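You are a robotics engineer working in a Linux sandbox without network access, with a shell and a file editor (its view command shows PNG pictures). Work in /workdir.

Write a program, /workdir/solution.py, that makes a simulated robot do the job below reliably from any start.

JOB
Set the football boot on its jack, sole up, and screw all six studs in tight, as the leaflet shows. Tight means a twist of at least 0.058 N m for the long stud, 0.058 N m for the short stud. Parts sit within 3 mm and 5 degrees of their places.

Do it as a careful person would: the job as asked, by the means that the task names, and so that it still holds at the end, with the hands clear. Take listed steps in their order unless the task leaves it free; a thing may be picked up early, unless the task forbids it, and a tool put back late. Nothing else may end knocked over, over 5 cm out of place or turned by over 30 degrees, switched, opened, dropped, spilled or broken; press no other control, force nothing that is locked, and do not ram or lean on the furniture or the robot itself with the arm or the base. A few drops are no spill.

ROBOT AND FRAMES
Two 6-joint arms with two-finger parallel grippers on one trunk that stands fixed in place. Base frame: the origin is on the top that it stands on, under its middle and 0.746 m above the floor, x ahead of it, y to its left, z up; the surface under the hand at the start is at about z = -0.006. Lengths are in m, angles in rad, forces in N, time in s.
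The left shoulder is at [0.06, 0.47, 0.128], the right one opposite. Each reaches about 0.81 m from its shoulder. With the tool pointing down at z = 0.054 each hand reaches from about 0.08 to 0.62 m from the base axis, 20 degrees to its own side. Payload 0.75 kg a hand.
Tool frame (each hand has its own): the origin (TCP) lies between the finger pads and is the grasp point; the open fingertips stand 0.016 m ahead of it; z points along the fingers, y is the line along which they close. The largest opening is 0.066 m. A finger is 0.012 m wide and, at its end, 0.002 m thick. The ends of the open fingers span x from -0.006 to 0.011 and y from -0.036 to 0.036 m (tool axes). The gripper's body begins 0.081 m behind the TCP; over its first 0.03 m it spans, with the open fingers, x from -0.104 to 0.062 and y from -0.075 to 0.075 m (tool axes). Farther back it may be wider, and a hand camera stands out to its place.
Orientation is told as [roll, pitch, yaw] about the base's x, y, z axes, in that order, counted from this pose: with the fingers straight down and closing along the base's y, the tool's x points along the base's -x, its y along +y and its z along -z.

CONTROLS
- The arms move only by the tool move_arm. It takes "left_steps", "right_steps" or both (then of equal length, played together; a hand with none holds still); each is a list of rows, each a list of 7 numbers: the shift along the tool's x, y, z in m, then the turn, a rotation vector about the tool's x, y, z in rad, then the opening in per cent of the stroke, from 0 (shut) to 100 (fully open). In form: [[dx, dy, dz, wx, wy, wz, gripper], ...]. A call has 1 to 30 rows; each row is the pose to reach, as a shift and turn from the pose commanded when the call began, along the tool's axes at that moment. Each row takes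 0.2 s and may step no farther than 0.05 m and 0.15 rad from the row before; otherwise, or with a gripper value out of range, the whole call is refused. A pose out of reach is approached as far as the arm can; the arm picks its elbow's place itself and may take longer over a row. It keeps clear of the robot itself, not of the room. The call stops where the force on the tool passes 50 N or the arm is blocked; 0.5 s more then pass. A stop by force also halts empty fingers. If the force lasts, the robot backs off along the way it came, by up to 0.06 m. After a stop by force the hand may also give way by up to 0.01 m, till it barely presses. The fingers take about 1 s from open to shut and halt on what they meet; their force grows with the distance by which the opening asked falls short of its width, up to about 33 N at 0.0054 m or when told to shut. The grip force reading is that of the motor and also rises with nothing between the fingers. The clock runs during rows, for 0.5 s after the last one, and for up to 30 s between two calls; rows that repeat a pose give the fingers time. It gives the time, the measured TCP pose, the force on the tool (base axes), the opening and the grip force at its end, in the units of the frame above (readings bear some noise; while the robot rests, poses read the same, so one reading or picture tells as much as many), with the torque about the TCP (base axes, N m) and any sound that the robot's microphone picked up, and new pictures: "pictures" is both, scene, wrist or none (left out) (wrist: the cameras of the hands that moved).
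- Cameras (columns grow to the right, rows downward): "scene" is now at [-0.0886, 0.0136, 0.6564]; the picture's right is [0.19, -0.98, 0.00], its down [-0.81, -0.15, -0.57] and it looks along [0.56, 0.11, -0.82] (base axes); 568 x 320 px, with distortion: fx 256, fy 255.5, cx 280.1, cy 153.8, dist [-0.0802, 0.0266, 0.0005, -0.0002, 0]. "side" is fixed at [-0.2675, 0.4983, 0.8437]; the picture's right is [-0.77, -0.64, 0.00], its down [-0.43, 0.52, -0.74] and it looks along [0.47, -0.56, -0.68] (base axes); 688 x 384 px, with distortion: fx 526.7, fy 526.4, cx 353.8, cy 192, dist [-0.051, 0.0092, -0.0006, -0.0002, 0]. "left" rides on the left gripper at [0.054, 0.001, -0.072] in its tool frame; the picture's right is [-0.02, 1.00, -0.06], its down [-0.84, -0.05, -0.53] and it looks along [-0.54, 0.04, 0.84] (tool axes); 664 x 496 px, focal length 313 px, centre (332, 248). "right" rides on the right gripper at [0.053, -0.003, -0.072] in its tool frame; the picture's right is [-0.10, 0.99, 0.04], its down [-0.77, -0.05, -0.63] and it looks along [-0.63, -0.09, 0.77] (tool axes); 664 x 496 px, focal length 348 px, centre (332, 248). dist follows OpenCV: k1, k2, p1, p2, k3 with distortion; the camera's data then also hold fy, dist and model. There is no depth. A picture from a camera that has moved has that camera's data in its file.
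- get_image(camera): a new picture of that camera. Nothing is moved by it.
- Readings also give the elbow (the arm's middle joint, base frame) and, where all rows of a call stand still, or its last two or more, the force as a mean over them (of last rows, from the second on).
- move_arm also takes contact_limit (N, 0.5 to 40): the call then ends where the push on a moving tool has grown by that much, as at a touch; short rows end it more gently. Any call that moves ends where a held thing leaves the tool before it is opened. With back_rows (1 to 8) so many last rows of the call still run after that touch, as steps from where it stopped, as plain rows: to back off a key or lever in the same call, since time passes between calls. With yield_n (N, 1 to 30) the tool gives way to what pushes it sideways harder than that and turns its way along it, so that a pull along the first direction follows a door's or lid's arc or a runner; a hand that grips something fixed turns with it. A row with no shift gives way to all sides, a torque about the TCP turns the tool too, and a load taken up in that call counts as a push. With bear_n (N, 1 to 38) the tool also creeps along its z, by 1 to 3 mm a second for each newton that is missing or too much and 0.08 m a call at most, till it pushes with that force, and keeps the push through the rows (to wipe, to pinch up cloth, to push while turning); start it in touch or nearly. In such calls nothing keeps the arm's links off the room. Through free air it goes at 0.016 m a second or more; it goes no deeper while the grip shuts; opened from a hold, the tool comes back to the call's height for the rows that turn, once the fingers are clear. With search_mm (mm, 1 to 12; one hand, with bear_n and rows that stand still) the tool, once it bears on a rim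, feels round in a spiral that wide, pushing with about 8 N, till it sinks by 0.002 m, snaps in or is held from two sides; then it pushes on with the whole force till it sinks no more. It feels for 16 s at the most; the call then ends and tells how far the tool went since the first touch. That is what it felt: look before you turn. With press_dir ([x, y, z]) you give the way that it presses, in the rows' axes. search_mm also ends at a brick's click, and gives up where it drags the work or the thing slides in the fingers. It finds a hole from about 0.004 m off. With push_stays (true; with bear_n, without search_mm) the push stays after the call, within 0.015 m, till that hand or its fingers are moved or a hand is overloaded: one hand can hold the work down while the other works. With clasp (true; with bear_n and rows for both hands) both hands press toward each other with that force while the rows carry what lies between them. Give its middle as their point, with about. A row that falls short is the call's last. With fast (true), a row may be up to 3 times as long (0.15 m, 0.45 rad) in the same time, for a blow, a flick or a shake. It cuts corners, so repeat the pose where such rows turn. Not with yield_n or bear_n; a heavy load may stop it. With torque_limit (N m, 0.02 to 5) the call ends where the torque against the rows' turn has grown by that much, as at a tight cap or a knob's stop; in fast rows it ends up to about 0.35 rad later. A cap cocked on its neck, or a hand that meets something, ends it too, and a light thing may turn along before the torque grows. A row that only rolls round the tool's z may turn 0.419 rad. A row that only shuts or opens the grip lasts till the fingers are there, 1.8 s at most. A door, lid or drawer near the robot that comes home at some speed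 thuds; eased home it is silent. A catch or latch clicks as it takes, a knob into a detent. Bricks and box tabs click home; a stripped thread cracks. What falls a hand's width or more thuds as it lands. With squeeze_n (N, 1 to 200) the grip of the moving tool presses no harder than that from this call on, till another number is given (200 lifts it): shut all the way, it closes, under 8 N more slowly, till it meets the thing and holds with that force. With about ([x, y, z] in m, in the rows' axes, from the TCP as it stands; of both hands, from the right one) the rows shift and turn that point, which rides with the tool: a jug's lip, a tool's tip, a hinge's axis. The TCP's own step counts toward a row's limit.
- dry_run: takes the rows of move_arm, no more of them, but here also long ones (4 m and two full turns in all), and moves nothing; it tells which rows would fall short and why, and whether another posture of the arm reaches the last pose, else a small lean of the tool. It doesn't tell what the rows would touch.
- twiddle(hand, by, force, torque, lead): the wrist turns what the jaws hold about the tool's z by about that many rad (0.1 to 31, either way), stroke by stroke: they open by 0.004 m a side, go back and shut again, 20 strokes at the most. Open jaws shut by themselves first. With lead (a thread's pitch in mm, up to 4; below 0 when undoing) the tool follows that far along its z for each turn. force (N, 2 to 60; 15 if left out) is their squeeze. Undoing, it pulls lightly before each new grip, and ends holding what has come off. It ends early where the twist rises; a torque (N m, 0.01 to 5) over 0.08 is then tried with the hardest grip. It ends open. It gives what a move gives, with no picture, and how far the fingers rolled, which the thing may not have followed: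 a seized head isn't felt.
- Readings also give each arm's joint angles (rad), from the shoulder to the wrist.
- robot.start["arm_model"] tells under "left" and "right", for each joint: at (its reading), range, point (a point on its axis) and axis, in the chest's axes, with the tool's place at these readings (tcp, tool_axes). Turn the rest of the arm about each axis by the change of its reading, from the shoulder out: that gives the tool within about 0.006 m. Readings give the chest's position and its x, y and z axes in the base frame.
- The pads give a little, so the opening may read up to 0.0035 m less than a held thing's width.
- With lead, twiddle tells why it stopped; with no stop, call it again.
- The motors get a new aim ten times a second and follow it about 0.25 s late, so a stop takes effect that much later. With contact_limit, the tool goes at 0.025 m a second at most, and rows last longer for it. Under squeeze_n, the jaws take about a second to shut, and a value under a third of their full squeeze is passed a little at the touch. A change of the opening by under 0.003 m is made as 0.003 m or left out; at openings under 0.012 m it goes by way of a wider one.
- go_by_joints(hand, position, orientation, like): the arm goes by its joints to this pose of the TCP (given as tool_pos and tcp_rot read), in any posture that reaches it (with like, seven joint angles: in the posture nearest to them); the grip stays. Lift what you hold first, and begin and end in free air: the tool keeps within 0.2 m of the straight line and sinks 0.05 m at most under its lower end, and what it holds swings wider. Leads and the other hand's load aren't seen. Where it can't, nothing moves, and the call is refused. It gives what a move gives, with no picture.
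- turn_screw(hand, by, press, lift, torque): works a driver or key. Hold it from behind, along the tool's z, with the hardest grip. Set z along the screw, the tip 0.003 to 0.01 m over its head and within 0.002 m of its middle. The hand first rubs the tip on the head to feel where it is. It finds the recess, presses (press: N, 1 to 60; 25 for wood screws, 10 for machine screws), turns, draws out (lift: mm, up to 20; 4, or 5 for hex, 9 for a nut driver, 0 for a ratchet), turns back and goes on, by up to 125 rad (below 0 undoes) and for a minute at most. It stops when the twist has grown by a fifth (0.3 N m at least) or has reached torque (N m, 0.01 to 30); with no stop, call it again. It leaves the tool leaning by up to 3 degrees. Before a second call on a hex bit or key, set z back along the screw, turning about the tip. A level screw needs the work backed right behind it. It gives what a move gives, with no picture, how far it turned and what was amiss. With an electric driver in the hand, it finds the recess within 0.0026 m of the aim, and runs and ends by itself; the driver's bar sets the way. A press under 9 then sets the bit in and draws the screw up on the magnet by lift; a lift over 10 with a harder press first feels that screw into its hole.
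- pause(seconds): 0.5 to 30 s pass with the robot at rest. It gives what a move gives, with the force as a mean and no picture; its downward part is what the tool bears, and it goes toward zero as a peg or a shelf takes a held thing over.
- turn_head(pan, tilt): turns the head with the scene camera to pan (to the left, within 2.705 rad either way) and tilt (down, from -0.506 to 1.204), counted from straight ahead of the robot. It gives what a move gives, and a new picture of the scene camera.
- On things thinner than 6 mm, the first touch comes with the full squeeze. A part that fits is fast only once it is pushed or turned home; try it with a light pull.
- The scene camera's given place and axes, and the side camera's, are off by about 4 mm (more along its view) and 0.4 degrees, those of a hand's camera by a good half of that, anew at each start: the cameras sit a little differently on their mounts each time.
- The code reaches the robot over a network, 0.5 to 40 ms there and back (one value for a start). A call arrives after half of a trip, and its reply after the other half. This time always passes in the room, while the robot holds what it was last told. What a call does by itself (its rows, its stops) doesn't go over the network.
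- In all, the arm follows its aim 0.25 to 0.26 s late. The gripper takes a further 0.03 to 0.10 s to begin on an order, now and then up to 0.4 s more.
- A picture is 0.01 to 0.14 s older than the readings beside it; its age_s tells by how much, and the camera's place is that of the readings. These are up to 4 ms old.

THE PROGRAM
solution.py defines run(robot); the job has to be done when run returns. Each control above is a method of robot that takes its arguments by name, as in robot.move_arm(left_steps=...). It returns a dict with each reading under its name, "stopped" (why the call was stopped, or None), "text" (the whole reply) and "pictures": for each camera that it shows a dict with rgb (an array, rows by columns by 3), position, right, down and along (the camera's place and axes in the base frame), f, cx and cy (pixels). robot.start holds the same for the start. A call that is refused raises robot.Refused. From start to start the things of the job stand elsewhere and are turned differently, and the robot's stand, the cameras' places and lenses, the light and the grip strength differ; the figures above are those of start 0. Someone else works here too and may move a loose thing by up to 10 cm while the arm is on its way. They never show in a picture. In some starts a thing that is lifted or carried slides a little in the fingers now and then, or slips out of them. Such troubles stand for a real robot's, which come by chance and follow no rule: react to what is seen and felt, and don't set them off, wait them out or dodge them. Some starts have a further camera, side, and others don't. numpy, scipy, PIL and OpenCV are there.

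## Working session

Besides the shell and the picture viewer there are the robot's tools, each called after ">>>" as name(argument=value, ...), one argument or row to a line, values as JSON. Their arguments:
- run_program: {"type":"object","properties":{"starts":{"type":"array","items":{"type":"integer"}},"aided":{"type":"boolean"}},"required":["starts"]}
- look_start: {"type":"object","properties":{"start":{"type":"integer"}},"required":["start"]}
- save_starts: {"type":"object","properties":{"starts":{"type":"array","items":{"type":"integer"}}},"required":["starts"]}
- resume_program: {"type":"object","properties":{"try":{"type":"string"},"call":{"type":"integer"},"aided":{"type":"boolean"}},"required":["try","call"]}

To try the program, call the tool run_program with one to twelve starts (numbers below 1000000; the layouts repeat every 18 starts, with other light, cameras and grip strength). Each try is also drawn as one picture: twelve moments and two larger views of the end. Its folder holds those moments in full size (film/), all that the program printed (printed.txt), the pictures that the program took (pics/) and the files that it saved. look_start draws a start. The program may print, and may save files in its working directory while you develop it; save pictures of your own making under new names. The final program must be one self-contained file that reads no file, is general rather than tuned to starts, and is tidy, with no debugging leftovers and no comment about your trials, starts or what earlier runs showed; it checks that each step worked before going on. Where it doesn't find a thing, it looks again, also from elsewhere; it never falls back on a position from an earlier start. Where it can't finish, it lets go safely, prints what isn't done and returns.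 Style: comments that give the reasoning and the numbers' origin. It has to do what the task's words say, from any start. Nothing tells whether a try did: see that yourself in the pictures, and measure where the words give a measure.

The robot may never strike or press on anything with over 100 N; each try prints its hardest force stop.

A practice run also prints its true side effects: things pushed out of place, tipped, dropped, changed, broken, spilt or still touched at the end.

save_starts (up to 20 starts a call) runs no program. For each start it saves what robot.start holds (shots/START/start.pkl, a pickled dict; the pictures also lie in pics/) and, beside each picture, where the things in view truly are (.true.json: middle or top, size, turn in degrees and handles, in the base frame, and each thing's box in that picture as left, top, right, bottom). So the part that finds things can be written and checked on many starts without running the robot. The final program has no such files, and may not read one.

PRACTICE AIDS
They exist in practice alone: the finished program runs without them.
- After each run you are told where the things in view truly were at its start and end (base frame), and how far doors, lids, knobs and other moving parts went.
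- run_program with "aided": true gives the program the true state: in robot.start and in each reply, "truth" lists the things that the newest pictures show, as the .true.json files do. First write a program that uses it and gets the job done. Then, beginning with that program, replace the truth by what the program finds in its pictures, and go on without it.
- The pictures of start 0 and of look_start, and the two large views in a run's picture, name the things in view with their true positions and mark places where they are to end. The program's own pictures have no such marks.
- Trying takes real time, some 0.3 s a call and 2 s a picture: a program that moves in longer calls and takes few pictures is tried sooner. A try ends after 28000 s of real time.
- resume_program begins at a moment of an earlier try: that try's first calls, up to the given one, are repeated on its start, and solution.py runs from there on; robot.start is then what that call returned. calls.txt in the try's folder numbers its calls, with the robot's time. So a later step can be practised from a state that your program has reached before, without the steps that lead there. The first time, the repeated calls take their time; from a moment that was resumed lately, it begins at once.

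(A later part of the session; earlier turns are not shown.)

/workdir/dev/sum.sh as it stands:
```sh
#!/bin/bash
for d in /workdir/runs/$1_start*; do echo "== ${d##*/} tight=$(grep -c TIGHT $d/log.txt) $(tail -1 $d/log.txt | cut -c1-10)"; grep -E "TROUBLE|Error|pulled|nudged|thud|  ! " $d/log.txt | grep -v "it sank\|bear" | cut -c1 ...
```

>>> run_program(
  starts=[36,37,38,39,40,41,44,45,46,47,50,51],
  aided=true,
)

```text
start 36: the program ran to its end; ended at 1362 s after 915 calls; force stops 0; side effects: none; picture: runs/030_start36/film.png
truly, at the start (base frame, m): football boot middle [0.278, 0.18, 0.034], turned -162.0 degrees; long stud middle [0.246, -0.271, 0.002], turned -180.0 degrees; long stud middle [0.353, -0.266, 0.002], turned 103.0 degrees; short stud middle [0.303, 0.022, 0.011], turned 146.0 degrees; short stud middle [0.208, -0.091, 0.002], turned 4.0 degrees; short stud middle [0.258, -0.304, 0.002], turned -148.0 degrees; short stud middle [0.328, -0.309, 0.002], turned -128.0 degrees; leaflet middle [0.494, -0.037, 0.127], turned -77.0 degrees
truly, at the end (base frame, m): football boot middle [0.263, -0.015, 0.065], turned -78.0 degrees; long stud middle [0.237, 0.045, 0.112], turned -30.0 degrees; long stud middle [0.27, 0.052, 0.112], turned -55.0 degrees; short stud middle [0.248, -0.034, 0.109], turned 161.0 degrees; short stud middle [0.295, -0.07, 0.109], turned 67.0 degrees; short stud middle [0.289, -0.026, 0.109], turned -80.0 degrees; short stud middle [0.255, -0.079, 0.109], turned -66.0 degrees
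Done: the boot sits on its jack and all six studs are tight.

start 37: the program ran to its end; ended at 1424 s after 889 calls; force stops 0; side effects: none; picture: runs/030_start37/film.png
truly, at the start (base frame, m): football boot middle [0.365, 0.205, 0.028], turned 166.0 degrees; long stud middle [0.23, -0.145, -0.003], turned 159.0 degrees; long stud middle [0.444, 0.109, -0.003], turned 175.0 degrees; short stud middle [0.306, 0.016, 0.007], turned 74.0 degrees; short stud middle [0.21, -0.217, -0.003], turned 19.0 degrees; short stud middle [0.223, -0.004, -0.003], turned -59.0 degrees; short stud middle [0.475, 0.043, -0.003], turned 160.0 degrees; leaflet middle [0.605, 0.038, 0.123], turned -91.0 degrees
truly, at the end (base frame, m): football boot middle [0.327, 0.041, 0.058], turned -91.0 degrees; long stud middle [0.317, 0.102, 0.102], turned 60.0 degrees; long stud middle [0.349, 0.101, 0.102], turned 30.0 degrees; short stud middle [0.31, 0.027, 0.099], turned 85.0 degrees; short stud middle [0.344, -0.017, 0.099], turned -17.0 degrees; short stud middle [0.305, -0.016, 0.099], turned 86.0 degrees; short stud middle [0.348, 0.026, 0.099], turned 34.0 degrees
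Done: the boot sits on its jack and all six studs are tight.

start 38: the program ran to its end; ended at 583 s after 225 calls; force stops 0; side effects: boot is still touched; picture: runs/030_start38/film.png
truly, at the start (base frame, m): football boot middle [0.244, 0.239, 0.035], turned 150.0 degrees; long stud middle [0.143, 0.042, 0.003], turned 59.0 degrees; long stud middle [0.261, -0.28, 0.003], turned 76.0 degrees; short stud middle [0.107, -0.066, 0.003], turned -162.0 degrees; short stud middle [0.322, -0.028, 0.003], turned 168.0 degrees; short stud middle [0.294, -0.166, 0.003], turned 3.0 degrees; short stud middle [0.144, -0.25, 0.003], turned 143.0 degrees; leaflet middle [0.486, -0.096, 0.128], turned -107.0 degrees
truly, at the end (base frame, m): football boot middle [0.14, 0.026, 0.024], turned -1.0 degrees; long stud middle [0.138, 0.092, 0.003], turned -101.0 degrees; long stud middle [0.261, -0.28, 0.003], turned 76.0 degrees; short stud middle [0.193, 0.137, 0.003], turned 150.0 degrees; short stud middle [0.141, 0.115, 0.003], turned 149.0 degrees; short stud middle [0.294, -0.166, 0.003], turned 3.0 degrees; short stud middle [0.144, -0.25, 0.003], turned 143.0 degrees
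Not done, because the boot is not to be seen standing on the table: the boot is not on its jack, and 6 studs are not tight.

start 39: the program ran to its end; ended at 1375 s after 858 calls; force stops 0; side effects: none; picture: runs/030_start39/film.png
truly, at the start (base frame, m): football boot middle [0.241, 0.068, 0.035], turned -172.0 degrees; long stud middle [0.208, -0.017, 0.004], turned 18.0 degrees; long stud middle [0.294, -0.23, 0.004], turned 125.0 degrees; short stud middle [0.348, -0.079, 0.004], turned -94.0 degrees; short stud middle [0.35, -0.211, 0.004], turned -153.0 degrees; short stud middle [0.343, -0.126, 0.004], turned -113.0 degrees; short stud middle [0.125, -0.242, 0.004], turned 139.0 degrees; leaflet middle [0.551, -0.174, 0.129], turned -99.0 degrees
truly, at the end (base frame, m): football boot middle [0.262, -0.094, 0.065], turned -106.0 degrees; long stud middle [0.299, -0.04, 0.11], turned 31.0 degrees; long stud middle [0.267, -0.031, 0.11], turned -91.0 degrees; short stud middle [0.279, -0.115, 0.107], turned -102.0 degrees; short stud middle [0.264, -0.155, 0.107], turned 32.0 degrees; short stud middle [0.241, -0.104, 0.107], turned -130.0 degrees; short stud middle [0.226, -0.145, 0.107], turned -66.0 degrees; leaflet middle [0.551, -0.174, 0.129], turned -99.0 degrees
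Done: the boot sits on its jack and all six studs are tight.

start 40: the program ran to its end; ended at 1156 s after 738 calls; force stops 0; side effects: none; picture: runs/030_start40/film.png
truly, at the start (base frame, m): football boot middle [0.157, 0.244, 0.038], turned -111.0 degrees; long stud middle [0.296, 0.055, 0.004], turned 114.0 degrees; long stud middle [0.34, -0.04, 0.004], turned -82.0 degrees; short stud middle [0.153, 0.032, 0.004], turned 70.0 degrees; short stud middle [0.384, -0.156, 0.004], turned -48.0 degrees; short stud middle [0.298, 0.141, 0.004], turned -5.0 degrees; short stud middle [0.253, -0.081, 0.004], turned -77.0 degrees; leaflet middle [0.503, 0.044, 0.129], turned -76.0 degrees
truly, at the end (base frame, m): football boot middle [0.227, 0.027, 0.069], turned -83.0 degrees; long stud middle [0.206, 0.09, 0.117], turned -84.0 degrees; long stud middle [0.241, 0.095, 0.117], turned -55.0 degrees; short stud middle [0.252, 0.014, 0.114], turned 142.0 degrees; short stud middle [0.213, -0.037, 0.114], turned -86.0 degrees; short stud middle [0.211, 0.009, 0.114], turned -116.0 degrees; short stud middle [0.254, -0.032, 0.114], turned -93.0 degrees
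Done: the boot sits on its jack and all six studs are tight.

start 41: the program ran to its end; ended at 1447 s after 891 calls; force stops 0; side effects: none; picture: runs/030_start41/film.png
truly, at the start (base frame, m): football boot middle [0.266, 0.287, 0.04], turned -173.0 degrees; long stud middle [0.381, 0.026, 0.007], turned 169.0 degrees; long stud middle [0.19, 0.123, 0.017], turned -142.0 degrees; short stud middle [0.126, -0.032, 0.007], turned 146.0 degrees; short stud middle [0.265, 0.103, 0.017], turned 157.0 degrees; short stud middle [0.16, -0.157, 0.007], turned -97.0 degrees; short stud middle [0.208, 0.093, 0.017], turned -9.0 degrees
truly, at the end (base frame, m): football boot middle [0.221, 0.074, 0.072], turned -83.0 degrees; long stud middle [0.235, 0.142, 0.119], turned 80.0 degrees; long stud middle [0.2, 0.137, 0.119], turned -107.0 degrees; short stud middle [0.205, 0.056, 0.117], turned -160.0 degrees; short stud middle [0.246, 0.061, 0.117], turned 109.0 degrees; short stud middle [0.248, 0.015, 0.116], turned -19.0 degrees; short stud middle [0.207, 0.01, 0.116], turned 68.0 degrees
Done: the boot sits on its jack and all six studs are tight.

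start 44: the program ran to its end; ended at 1344 s after 802 calls; force stops 0; side effects: none; picture: runs/030_start44/film.png
truly, at the start (base frame, m): football boot middle [0.276, 0.222, 0.037], turned -154.0 degrees; long stud middle [0.194, -0.173, 0.005], turned 167.0 degrees; long stud middle [0.287, -0.052, 0.015], turned -51.0 degrees; short stud middle [0.308, -0.163, 0.005], turned 40.0 degrees; short stud middle [0.368, -0.079, 0.005], turned 149.0 degrees; short stud middle [0.229, 0.08, 0.005], turned 148.0 degrees; short stud middle [0.291, -0.323, 0.005], turned 81.0 degrees; leaflet middle [0.532, -0.184, 0.131], turned -98.0 degrees
truly, at the end (base frame, m): football boot middle [0.29, -0.025, 0.066], turned -98.0 degrees; long stud middle [0.286, 0.037, 0.111], turned 176.0 degrees; long stud middle [0.319, 0.033, 0.111], turned -104.0 degrees; short stud middle [0.3, -0.086, 0.108], turned 140.0 degrees; short stud middle [0.27, -0.038, 0.108], turned 147.0 degrees; short stud middle [0.309, -0.043, 0.109], turned 43.0 degrees; short stud middle [0.261, -0.08, 0.108], turned 156.0 degrees; leaflet middle [0.532, -0.184, 0.131], turned -98.0 degrees
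Done: the boot sits on its jack and all six studs are tight.

start 45: the program ran to its end; ended at 762 s after 458 calls; force stops 0; side effects: none; picture: runs/030_start45/film.png
truly, at the start (base frame, m): football boot middle [0.226, 0.215, 0.039], turned -118.0 degrees; long stud middle [0.277, -0.036, 0.016], turned 35.0 degrees; long stud middle [0.282, -0.301, 0.006], turned 55.0 degrees; short stud middle [0.344, -0.071, 0.016], turned 7.0 degrees; short stud middle [0.315, -0.12, 0.006], turned -107.0 degrees; short stud middle [0.247, 0.047, 0.016], turned 64.0 degrees; short stud middle [0.234, -0.223, 0.006], turned 134.0 degrees
truly, at the end (base frame, m): football boot middle [0.274, -0.023, 0.069], turned -77.0 degrees; long stud middle [0.196, -0.109, 0.006], turned 180.0 degrees; long stud middle [0.282, -0.301, 0.006], turned 55.0 degrees; short stud middle [0.344, -0.071, 0.016], turned 7.0 degrees; short stud middle [0.294, -0.019, 0.016], turned -60.0 degrees; short stud middle [0.299, -0.033, 0.113], turned -143.0 degrees; short stud middle [0.259, -0.042, 0.112], turned -40.0 degrees
Not done, because no short stud lies within reach: the boot is on its jack, and 4 studs are not tight.

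start 46: the program ran to its end; ended at 1292 s after 810 calls; force stops 0; side effects: none; picture: runs/030_start46/film.png
truly, at the start (base frame, m): football boot middle [0.219, 0.255, 0.033], turned -104.0 degrees; long stud middle [0.378, -0.231, 0.001], turned 82.0 degrees; long stud middle [0.285, -0.225, 0.001], turned 105.0 degrees; short stud middle [0.405, 0.096, 0.001], turned -136.0 degrees; short stud middle [0.398, -0.055, 0.001], turned -13.0 degrees; short stud middle [0.281, 0.055, 0.01], turned -9.0 degrees; short stud middle [0.207, -0.093, 0.001], turned -161.0 degrees; leaflet middle [0.581, 0.027, 0.126], turned -90.0 degrees
truly, at the end (base frame, m): football boot middle [0.282, 0.036, 0.064], turned -91.0 degrees; long stud middle [0.271, 0.101, 0.11], turned 179.0 degrees; long stud middle [0.305, 0.1, 0.11], turned -119.0 degrees; short stud middle [0.264, 0.021, 0.108], turned -9.0 degrees; short stud middle [0.3, -0.024, 0.108], turned -108.0 degrees; short stud middle [0.305, 0.02, 0.108], turned 18.0 degrees; short stud middle [0.259, -0.024, 0.108], turned 123.0 degrees
Done: the boot sits on its jack and all six studs are tight.

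start 47: the program ran to its end; ended at 1151 s after 622 calls; force stops 2, the hardest at 52 N; side effects: none; picture: runs/030_start47/film.png
truly, at the start (base frame, m): football boot middle [0.359, 0.169, 0.03], turned 176.0 degrees; long stud middle [0.336, -0.125, -0.001], turned 157.0 degrees; long stud middle [0.253, -0.013, 0.008], turned 175.0 degrees; short stud middle [0.357, -0.234, -0.001], turned 121.0 degrees; short stud middle [0.155, 0.024, -0.001], turned 52.0 degrees; short stud middle [0.247, -0.091, 0.008], turned -151.0 degrees; short stud middle [0.106, -0.209, -0.001], turned -177.0 degrees; leaflet middle [0.522, -0.101, 0.124], turned -100.0 degrees
truly, at the end (base frame, m): football boot middle [0.123, 0.043, 0.02], turned -156.0 degrees; long stud middle [0.392, 0.017, -0.001], turned 90.0 degrees; long stud middle [0.141, 0.114, -0.001], turned 30.0 degrees; short stud middle [0.341, -0.285, -0.001], turned 111.0 degrees; short stud middle [0.128, -0.006, 0.01], turned 147.0 degrees; short stud middle [0.144, -0.113, -0.001], turned -150.0 degrees; short stud middle [0.088, -0.023, 0.015], turned 24.0 degrees
Not done, because the boot is not to be seen standing on the table: the boot is not on its jack, and 4 studs are not tight.

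start 50: the program ran to its end; ended at 1823 s after 1075 calls; force stops 0; side effects: none; picture: runs/030_start50/film.png
truly, at the start (base frame, m): football boot middle [0.236, 0.244, 0.035], turned 175.0 degrees; long stud middle [0.315, -0.022, 0.003], turned 5.0 degrees; long stud middle [0.193, -0.117, 0.003], turned 5.0 degrees; short stud middle [0.254, -0.109, 0.003], turned -33.0 degrees; short stud middle [0.373, -0.169, 0.003], turned -127.0 degrees; short stud middle [0.178, -0.015, 0.003], turned -16.0 degrees; short stud middle [0.267, 0.1, 0.003], turned 37.0 degrees; leaflet middle [0.524, -0.055, 0.128], turned -95.0 degrees
truly, at the end (base frame, m): football boot middle [0.239, -0.001, 0.066], turned -97.0 degrees; long stud middle [0.234, 0.064, 0.113], turned 104.0 degrees; long stud middle [0.268, 0.06, 0.113], turned 129.0 degrees; short stud middle [0.209, -0.059, 0.11], turned -156.0 degrees; short stud middle [0.25, -0.064, 0.11], turned -123.0 degrees; short stud middle [0.218, -0.015, 0.11], turned -25.0 degrees; short stud middle [0.259, -0.02, 0.11], turned 93.0 degrees
Done: the boot sits on its jack and all six studs are tight.

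start 51: the program ran to its end; ended at 1560 s after 978 calls; force stops 0; side effects: none; picture: runs/030_start51/film.png
truly, at the start (base frame, m): football boot middle [0.155, 0.234, 0.038], turned -175.0 degrees; long stud middle [0.184, -0.168, 0.006], turned -51.0 degrees; long stud middle [0.414, -0.069, 0.006], turned 37.0 degrees; short stud middle [0.228, -0.29, 0.006], turned 100.0 degrees; short stud middle [0.269, 0.0, 0.016], turned -180.0 degrees; short stud middle [0.336, 0.09, 0.006], turned -157.0 degrees; short stud middle [0.221, -0.112, 0.006], turned 48.0 degrees; leaflet middle [0.532, 0.055, 0.131], turned -84.0 degrees
truly, at the end (base frame, m): football boot middle [0.247, 0.025, 0.069], turned -83.0 degrees; long stud middle [0.226, 0.086, 0.115], turned 107.0 degrees; long stud middle [0.26, 0.091, 0.115], turned 112.0 degrees; short stud middle [0.231, 0.007, 0.113], turned 81.0 degrees; short stud middle [0.271, 0.012, 0.113], turned 86.0 degrees; short stud middle [0.233, -0.038, 0.113], turned 83.0 degrees; short stud middle [0.274, -0.033, 0.112], turned -66.0 degrees
Done: the boot sits on its jack and all six studs are tight.
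```

```bash
cd /workdir && dev/sum.sh 030 120 7
```

```text
== 030_start36 tight=6  914 1355 
 115  301    ! move_arm ['the right tool went since the first touch: [-0.0007, -0.0015, -0.0007]']
 552  846 TROUBLE a short stud had to be laid elsewhere first
 712 1073 pulled 0.701 [-1.47 -1.73  1.39]
== 030_start37 tight=6  888 1373 
 178  427    ! move_arm ['the right tool went since the first touch: [0.0046, 0.0041, 0.0008]']
 189  474    ! move_arm ['the right tool went since the first touch: [-0.0001, 0.0, -0.0003]']
 352  678 pulled 3.784 [-0.42 -0.76  5.87]
== 030_start38 tight=0  224  582 
 104  275    ! move_arm ['stopped in row 7 (left hand): the held thing left the tool; the commanded pose is now the meas
 104  275 TROUBLE the left arm was stopped in row 7 (left hand): the held thing left the tool; the commanded pose is now
 137  370    ! move_arm ['stopped in row 15 (right hand): the held thing left the tool; the commanded pose is now the me
 137  370 TROUBLE the right arm was stopped in row 15 (right hand): the held thing left the tool; the commanded pose is 
 154  407 TROUBLE the boot is not to be seen standing on the table
 168  442 TROUBLE the boot is not to be seen standing on the table
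 182  481 TROUBLE the boot is not to be seen standing on the table
== 030_start39 tight=6  856 1307 
 108  242 TROUBLE a short stud no longer lies as it was seen
 182  427    ! move_arm ['the right tool went since the first touch: [0.0012, 0.0, -0.0006]']
== 030_start40 tight=6  737 1137 
 110  304    ! move_arm ['the right tool went since the first touch: [0.0, -0.0012, 0.0001]']
 483  775 pulled 3.072 [-0.5  -0.66  5.52]
== 030_start41 tight=6  890 1453 
 173  432    ! move_arm ['the right tool went since the first touch: [-0.0006, 0.0002, -0.0003]']
 184  476    ! move_arm ['right hand out of reach, approached as far as the arm can: row 5 (row 5: the arm is stretched;
 195  512    ! move_arm ['right hand out of reach, approached as far as the arm can: row 5 (row 5: the arm is stretched;
 206  557    ! move_arm ['the right tool went since the first touch: [-0.0013, -0.0016, 0.0008]']
 453  868 pulled 4.448 [-0.9  -1.03  4.43]
 707 1202 pulled 3.516 [ 0.85 -0.08  3.5 ]
== 030_start44 tight=6  801 1286 
  54  156 nudged right [38.  0.  0.] [-0.63  0.74  0.19] [-0.   -0.01 -1.  ] est y40 t89 | truth ('short', [0.338, -0.16
== 030_start45 tight=2  457  730 
 114  316    ! move_arm ['the right tool went since the first touch: [-0.0012, -0.0001, 0.0003]']
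 425  693 pulled 6.966 [0.32 0.32 5.71]
 448  719    ! move_arm ['heard: thud'] ('right', [0.2684, -0.0917, 0.1235], [1.065, 0.3, 0.0, 1.518, 0.007, 1.344, -2.2
 452  722 TROUBLE the fingers have no hold on the standing stud
 457  726 TROUBLE the short stud does not stand in its socket
 457  727 TROUBLE no short stud lies within reach
 457  727 TROUBLE no short stud lies within reach
== 030_start46 tight=6  809 1258 
 136  375    ! move_arm ['the right tool went since the first touch: [0.0001, -0.0009, 0.0]']
 716 1131 TROUBLE a long stud had to be laid elsewhere first
== 030_start47 tight=2  621 1048 
  94  234 nudged right [-37.42   6.6    0.  ] [3.29 1.84 1.54] [-0.08  0.45 -0.89] est y-151 t89 | truth ('short', [0.22
 128  294    ! move_arm ['stopped in row 9 (right hand): the force on the tool passed its limit at 50 N (the readings ar
 128  294 TROUBLE the right arm was stopped in row 9 (right hand): the force on the tool passed its limit at 50 N (the r
 130  296    ! move_arm ['stopped in row 6 (right hand): the force on the tool passed its limit at 52 N (the readings ar
 130  296 TROUBLE the right arm was stopped in row 6 (right hand): the force on the tool passed its limit at 52 N (the r
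 176  441    ! move_arm ['the right tool went since the first touch: [0.0011, 0.0, -0.0005]']
 185  465 TROUBLE a short stud no longer lies as it was seen
== 030_start50 tight=6 1074 1711 
  69  213 nudged right [ 6.6  37.42  0.  ] [-0.68  0.41 -0.03] [ 0.35 -0.   -0.94] est y48 t89 | truth ('short', [0.181,
  79  237 nudged left [-6.6  37.42  0.  ] [ 1.2  -2.29  0.41] [ 0.02  0.01 -1.  ] est y126 t89 | truth ('short', [0.259,
 111  295 nudged left [-32.91  19.     0.  ] [ 0.51 -4.6  -0.02] [-0.04 -0.01 -1.  ] est y30 t89 | truth ('short', [0.15
 163  440    ! move_arm ['the right tool went since the first touch: [-0.0006, 0.005, -0.0032]']
 174  485    ! move_arm ['the right tool went since the first touch: [-0.0322, 0.0138, -0.0099]']
 183  531    ! move_arm ['the right tool went since the first touch: [-0.0006, 0.0057, -0.002]']
 616 1078 TROUBLE the fingers have no hold on the standing stud
== 030_start51 tight=6  977 1471 
  53  147 nudged right [-38.   0.   0.] [ 2.19 -0.27  2.16] [-0.17  0.03 -0.99] est y46 t89 | truth ('short', [0.194, -0
 159  393    ! move_arm ['the right tool went since the first touch: [0.0004, -0.0061, -0.0021]']
 167  437    ! move_arm ['the right tool went since the first touch: [0.0, 0.0005, 0.0004]']
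 198  487 pulled 3.945 [-0.05 -0.53  3.98]
 827 1256 TROUBLE a long stud no longer lies as it was seen
 884 1352 pulled 4.476 [0.89 0.42 4.01]
```

```bash
cd /workdir && wc src/* && ls runs | tail -30
```

```text
    23     69    494 src/00_head.py
   236   1288   9205 src/10_geometry.py
   271   1659  13629 src/20_arm.py
   199   1142   9380 src/30_view.py
   261   1689  13809 src/40_bench.py
   231   1583  11931 src/50_boot.py
   240   1728  12970 src/60_studs.py
   154    826   7482 src/70_workshop.py
   217   1235   9798 src/80_mount.py
   289   1719  13573 src/84_fetch.py
   288   1913  14364 src/86_screw.py
    79    342   3148 src/90_run.py
  2488  15193 119783 total
026_start5
026_start7
026_start8
026_start9
027_start10
027_start11
027_start12
027_start13
027_start14
027_start15
027_start16
027_start17
027_start29
027_start6
027_start7
027_start8
028_start14
029_start14
030_start36
030_start37
030_start38
030_start39
030_start40
030_start41
030_start44
030_start45
030_start46
030_start47
030_start50
030_start51
```

```bash
cd /workdir && cat build.sh && cat dev/dbg.py && cat dev/off.py dev/sum.sh dev/l.sh dev/ed.py dev/t34.py
```

```text
#!/bin/bash
cd /workdir; cat src/[0-9]*.py > sol.py; cat sol.py "$@" > solution.py; python3 -m py_compile solution.py

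# ---- development only
import pickle, time, traceback, sys
np.set_printoptions(precision=2,suppress=True,linewidth=200)
_LOG=open('log.txt','w'); _T0=time.time(); _PICS=[]; _N=[0]; TRUTH=[None]
def say(*a): print('%4d %4.0f'%(_N[0],time.time()-_T0),*a,file=_LOG,flush=True)
class Spy:
    def __init__(s,r): s.r=r; s.start=r.start; s.Refused=r.Refused; TRUTH[0]=r.start.get('truth')
    def __getattr__(s,n):
        def f(**k):
            r=getattr(s.r,n)(**k); _N[0]+=1
            if r.get('truth'): TRUTH[0]=r['truth']
            ex=[l for l in r['text'].split('\n') if not l.startswith(('left_','right_','chest','head','time','truth','taken','pictures','scene','left:','right:','stops so far')) and 'joints allow' not in l]
            if ex and n!='get_image': say('   !',n,[e[:110] for e in ex],*[(h,r[h+'_tool_pos'],r[h+'_joint angles']) for h in ('left','right') if h+'_steps' in k and 'bear_n' not in k])
            return r
        return f
_vi=View.__init__
def _vinit(s,picture,arm=None):
    _vi(s,picture,arm); s.no=len(_PICS); cv2.imwrite('v%03d.png'%s.no,s.rgb[...,::-1])
    _PICS.append(dict(pic={k:v for k,v in picture.items() if k!='rgb'},side=arm and arm.side,reply=arm and {k:v for k,v in arm.reply.items() if k not in('pictures','truth')},errors=arm and arm.errors.copy(),truth=TRUTH[0],call=_N[0],boot=_W[0].__dict__.get('boot') if _W else None,held=arm and arm.held,studs=[dict(x.__dict__) for x in _W[0].__dict__.get('studs',[])] if _W else []))
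View.__init__=_vinit
def near(p,name=''):
    if not TRUTH[0]: return None
    t=min([t for t in TRUTH[0] if name in t['name']] or TRUTH[0],key=lambda t:length(np.array(t['centre'])-p)); return t['name'][:5],t['centre'],t['yaw'],t['tilt']
def dump(w,name='state.pkl'):
    pickle.dump(dict(pics=_PICS,errors=[a.errors for a in w.arms],numbers=w.bench.numbers,guess=w.bench.guess,leaflet=w.bench.leaflet,boot=w.boot,brackets=[w.brackets[a] for a in w.arms],
        sight={v.no:s for v,s in w.bench.sightings.items()},offs=[w.bench.camera_offsets[a] for a in w.arms],studs=[dict(s.__dict__) for s in w.studs]),open(name,'wb'))
import copy,io,shutil,os
class _P(pickle.Pickler):
    def persistent_id(s,o):
        if isinstance(o,Spy): return 'robot'
        if isinstance(o,type) and o.__name__ in globals() and globals()[o.__name__] is o and o.__module__==View.__module__: return 'class '+o.__name__
def save(w,tag=''):
    """checkpoint of the whole Workshop, to resume from this call"""
    keep=w.bench.sightings; w.bench.sightings={}
    with open('cp%d.pkl'%_N[0],'wb') as f: _P(f).dump(w)
    w.bench.sightings=keep; say('checkpoint',_N[0],tag); dump(w)
def restore(robot,run,call):
    spy=Spy(robot)
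    class U(pickle.Unpickler):
        def persistent_load(s,i): return spy if i=='robot' else globals()[i[6:]]
    w=U(open('/workdir/runs/%s/cp%d.pkl'%(run,call),'rb')).load(); _N[0]=call; _W.append(w)
    for a in w.arms:
        old=a.q_read; a.read(robot.start); say('restored',a.side,(a.q_read-old)*1e3)
    return w
def told(a): r=a.reply; s=a.side; return 'w%.1f g%.0f F%s T%s %s'%(a.width*1e3,r[s+'_grip_force'],np.round(r[s+'_wrist_force'],1),np.round(r[s+'_wrist_torque'],2),r['stopped'] or '')
def tboot():
    t=[t for t in TRUTH[0] or [] if 'boot' in t['name']]; return t and (t[0]['centre'],t[0]['yaw'],t[0]['tilt'])
def _fmt(a):
    if isinstance(a,(float,np.floating)): return '%.3f'%a
    if isinstance(a,Stud): return 'est y%d t%d | truth %s'%(np.degrees(heading(a.frame[:3,2] if a.frame[2,2]<.95 else a.frame[:3,0])),np.degrees(math.acos(np.clip(a.frame[2,2],-1,1))),near(a.place))
    if isinstance(a,Arm): return told(a)+' sag'+str(np.round(a.sag*1e3))
    return a
def note(*a):
    say(*map(_fmt,a))
    if _PICS: _PICS[-1].setdefault('note',[]).append([dict(x.__dict__) if isinstance(x,Stud) else x for x in a if not isinstance(x,(Arm,Exception))])
def checkpoint(w,tag): save(w,tag)
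_W=[]; _wi=Workshop.__init__
def _winit(s,r): _W.append(s); _wi(s,r)
Workshop.__init__=_winit
_run=run
def run(robot):
    try: _run(Spy(robot))
    except Exception: say(traceback.format_exc()); print(traceback.format_exc()[-300:])
    dump(_W[0])
# offline: rebuild a Workshop and its views from a run directory
import sys,pickle,os; sys.path.insert(0,'/workdir')
from sol import *
import sol
np.set_printoptions(precision=2,suppress=True,linewidth=200)
class FakeRobot:
    def __init__(s,start): s.start=start
def load(run,name='state.pkl'):
    d='/workdir/runs/'+run; S=pickle.load(open(d+'/'+name,'rb'))
    w=Workshop(FakeRobot(pickle.load(open('/workdir/shots/0/start.pkl','rb'))))
    for a,e,b,o in zip(w.arms,S['errors'],S['brackets'],S['offs']): a.errors=e; w.brackets[a]=b; w.bench.camera_offsets[a]=o
    w.bench.numbers,w.bench.guess,w.bench.leaflet,w.boot=S['numbers'],S['guess'],S['leaflet'],S['boot']
    V=[]
    for k,p in enumerate(S['pics']):
        arm=p['side'] and getattr(w,p['side'])
        if arm: arm.read(p['reply'])
        f=d+'/v%03d.png'%k
        v=View(dict(p['pic'],rgb=cv2.imread(f)[...,::-1]),arm); v.no=k; v.truth=p['truth']; v.call=p['call']; v.note=p.get('note') or []; v.boot=p.get('boot'); v.held=p.get('held'); v.studs=p.get('studs'); V.append(v)
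    w.bench.sightings={V[k]:s for k,s in S['sight'].items() if k<len(V)}
    return w,V,S
def ortho(v,o,ex,ey,xr,yr,s=4,grid=10,gamma=0.65):
    xs=np.arange(xr[0],xr[1],1/s); ys=np.arange(yr[1],yr[0],-1/s); gx,gy=np.meshgrid(xs,ys)
    P=np.asarray(o)+gx[...,None]*np.asarray(ex)/1e3+gy[...,None]*np.asarray(ey)/1e3; uv=v.project(P).astype(np.float32)-.5
    im=cv2.remap(v.rgb[...,::-1].copy(),uv[...,0],uv[...,1],cv2.INTER_CUBIC); im=(255*(im/255.)**gamma).astype(np.uint8)
    for x in range(int(np.ceil(xr[0]/grid))*grid,xr[1],grid):
        for y in range(int(np.ceil(yr[0]/grid))*grid,yr[1],grid): cv2.drawMarker(im,(int((x-xr[0])*s),int((yr[1]-y)*s)),(0,255,255) if x and y else (0,0,255),0,3)
        if x%(2*grid)==0: cv2.putText(im,str(x),(int((x-xr[0])*s)-8,10),0,0.35,(255,255,255))
    for y in range(int(np.ceil(yr[0]/grid))*grid,yr[1],grid): cv2.putText(im,str(y),(0,int((yr[1]-y)*s)+3),0,0.35,(255,255,255))
    return im
def tile(ims,cols,out='/workdir/dev/v.png'):
    if os.path.exists(out): os.remove(out)
    h=max(i.shape[0] for i in ims); w=max(i.shape[1] for i in ims); M=np.zeros(((len(ims)+cols-1)//cols*h,cols*w,3),np.uint8)
    for k,i in enumerate(ims): M[k//cols*h:k//cols*h+i.shape[0],k%cols*w:k%cols*w+i.shape[1]]=i
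    cv2.imwrite(out,M)
def crop(v,p,half=None,size=240,pts=(),label='',gamma=0.7):
    c=v.project(p); half=half or max(12,0.02*v.pixels_per_m(p)); s=size/2/half
    g=(np.arange(size)+.5)/s-half; uv=(np.stack(np.meshgrid(g,g),-1)+c-.5).astype(np.float32)
    im=cv2.remap(v.rgb[...,::-1].copy(),uv,None,cv2.INTER_CUBIC); im=(255*(im/255.)**gamma).astype(np.uint8)
    for P,col in zip(pts,((255,0,255),(0,255,255),(255,255,0))):
        for u in (v.project(P).reshape(-1,2)-c+half)*s:
            if np.abs(u).max()<5000: cv2.circle(im,(int(u[0]),int(u[1])),0 if len(P)>30 else 2,col,-1)
    cv2.putText(im,'%s %s'%(v.no,label),(2,11),0,0.4,(0,255,255)); return im
def note(*a): pass
sol.note=note
if os.path.exists('/workdir/dev/v.png'): os.remove('/workdir/dev/v.png')
def cp(run,call):
    class U(pickle.Unpickler):
        def persistent_load(s,i): return None if i=='robot' else getattr(sol,i[6:])
    return U(open('/workdir/runs/%s/cp%d.pkl'%(run,call),'rb')).load()
def put(arm,tool):
    q=joints_for(arm.side,tool); arm.q_read=q-Arm.joint_error(q-arm.errors[:6],arm.errors)
def studs_of(S): 
    out=[]
    for d in S:
        s=Stud(d['kind'],d['frame'],d['mm']); s.__dict__.update(d); out.append(s)
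    return out
#!/bin/bash
for d in /workdir/runs/$1_start*; do echo "== ${d##*/} tight=$(grep -c TIGHT $d/log.txt) $(tail -1 $d/log.txt | cut -c1-10)"; grep -E "TROUBLE|Error|pulled|nudged|thud|  ! " $d/log.txt | grep -v "it sank\|bear" | cut -c1-${2:-150} | head -${3:-8}; done
#!/bin/bash
# l.sh run from to [width]
awk -v a=$2 -v b=$3 '$1>=a && $1<=b' /workdir/runs/$1/log.txt | sed 's/^ *\([0-9]*\) *[0-9]* /\1 /; s/ \+/ /g; s/ sag.*//; s/! move_arm//; s/the right tool went since the first touch/went/' | grep -v " step \| regrip " | cut -c1-${4:-150}
def sub(f,a,b,n=1):
    f='/workdir/'+f; s=open(f).read(); assert s.count(a)>=1,(f,a)
    assert n==0 or s.count(a)==1,('many',f,a); open(f,'w').write(s.replace(a,b))
def app(f,t): open('/workdir/'+f,'a').write(t)
def cut(f,a,b,new):
    """replace from the start of a up to (not including) b"""
    f='/workdir/'+f; s=open(f).read(); i=s.index(a); j=s.index(b,i+1) if b else len(s); open(f,'w').write(s[:i]+new+s[j:])
from off import *
# run:view,.. whole pictures with the solids drawn in
ims=[]
for a in sys.argv[2:]:
    run,nos=a.split(':'); w,V,S=load(run)
    for n in map(int,nos.split(',')):
        v=V[n]; im=(255*(v.rgb[...,::-1]/255.)**.75).astype(np.uint8).copy(); w.boot=v.boot
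        for fr,h,r in w.furniture():
            if h.max()>.15: continue
            for ax in range(3):
                for s1 in(1,-1):
                    for s2 in(1,-1):
                        P=np.roll(np.column_stack([np.linspace(-1,1,12),[s1]*12,[s2]*12]),ax,1)*h; P=carry(fr,P)
                        for u in v.project(P[(P-v.eye)@v.camera[:3,2]>.02]):
                            if np.abs(u).max()<2000: cv2.circle(im,(int(u[0]),int(u[1])),1,(255,0,255),-1)
        cv2.putText(im,'%s %d'%(run,v.no),(2,20),0,0.7,(0,255,255)); k=float(sys.argv[1]); ims.append(cv2.resize(im,None,fx=k,fy=k,interpolation=cv2.INTER_AREA))
tile(ims,3 if len(ims)!=4 else 2)
```

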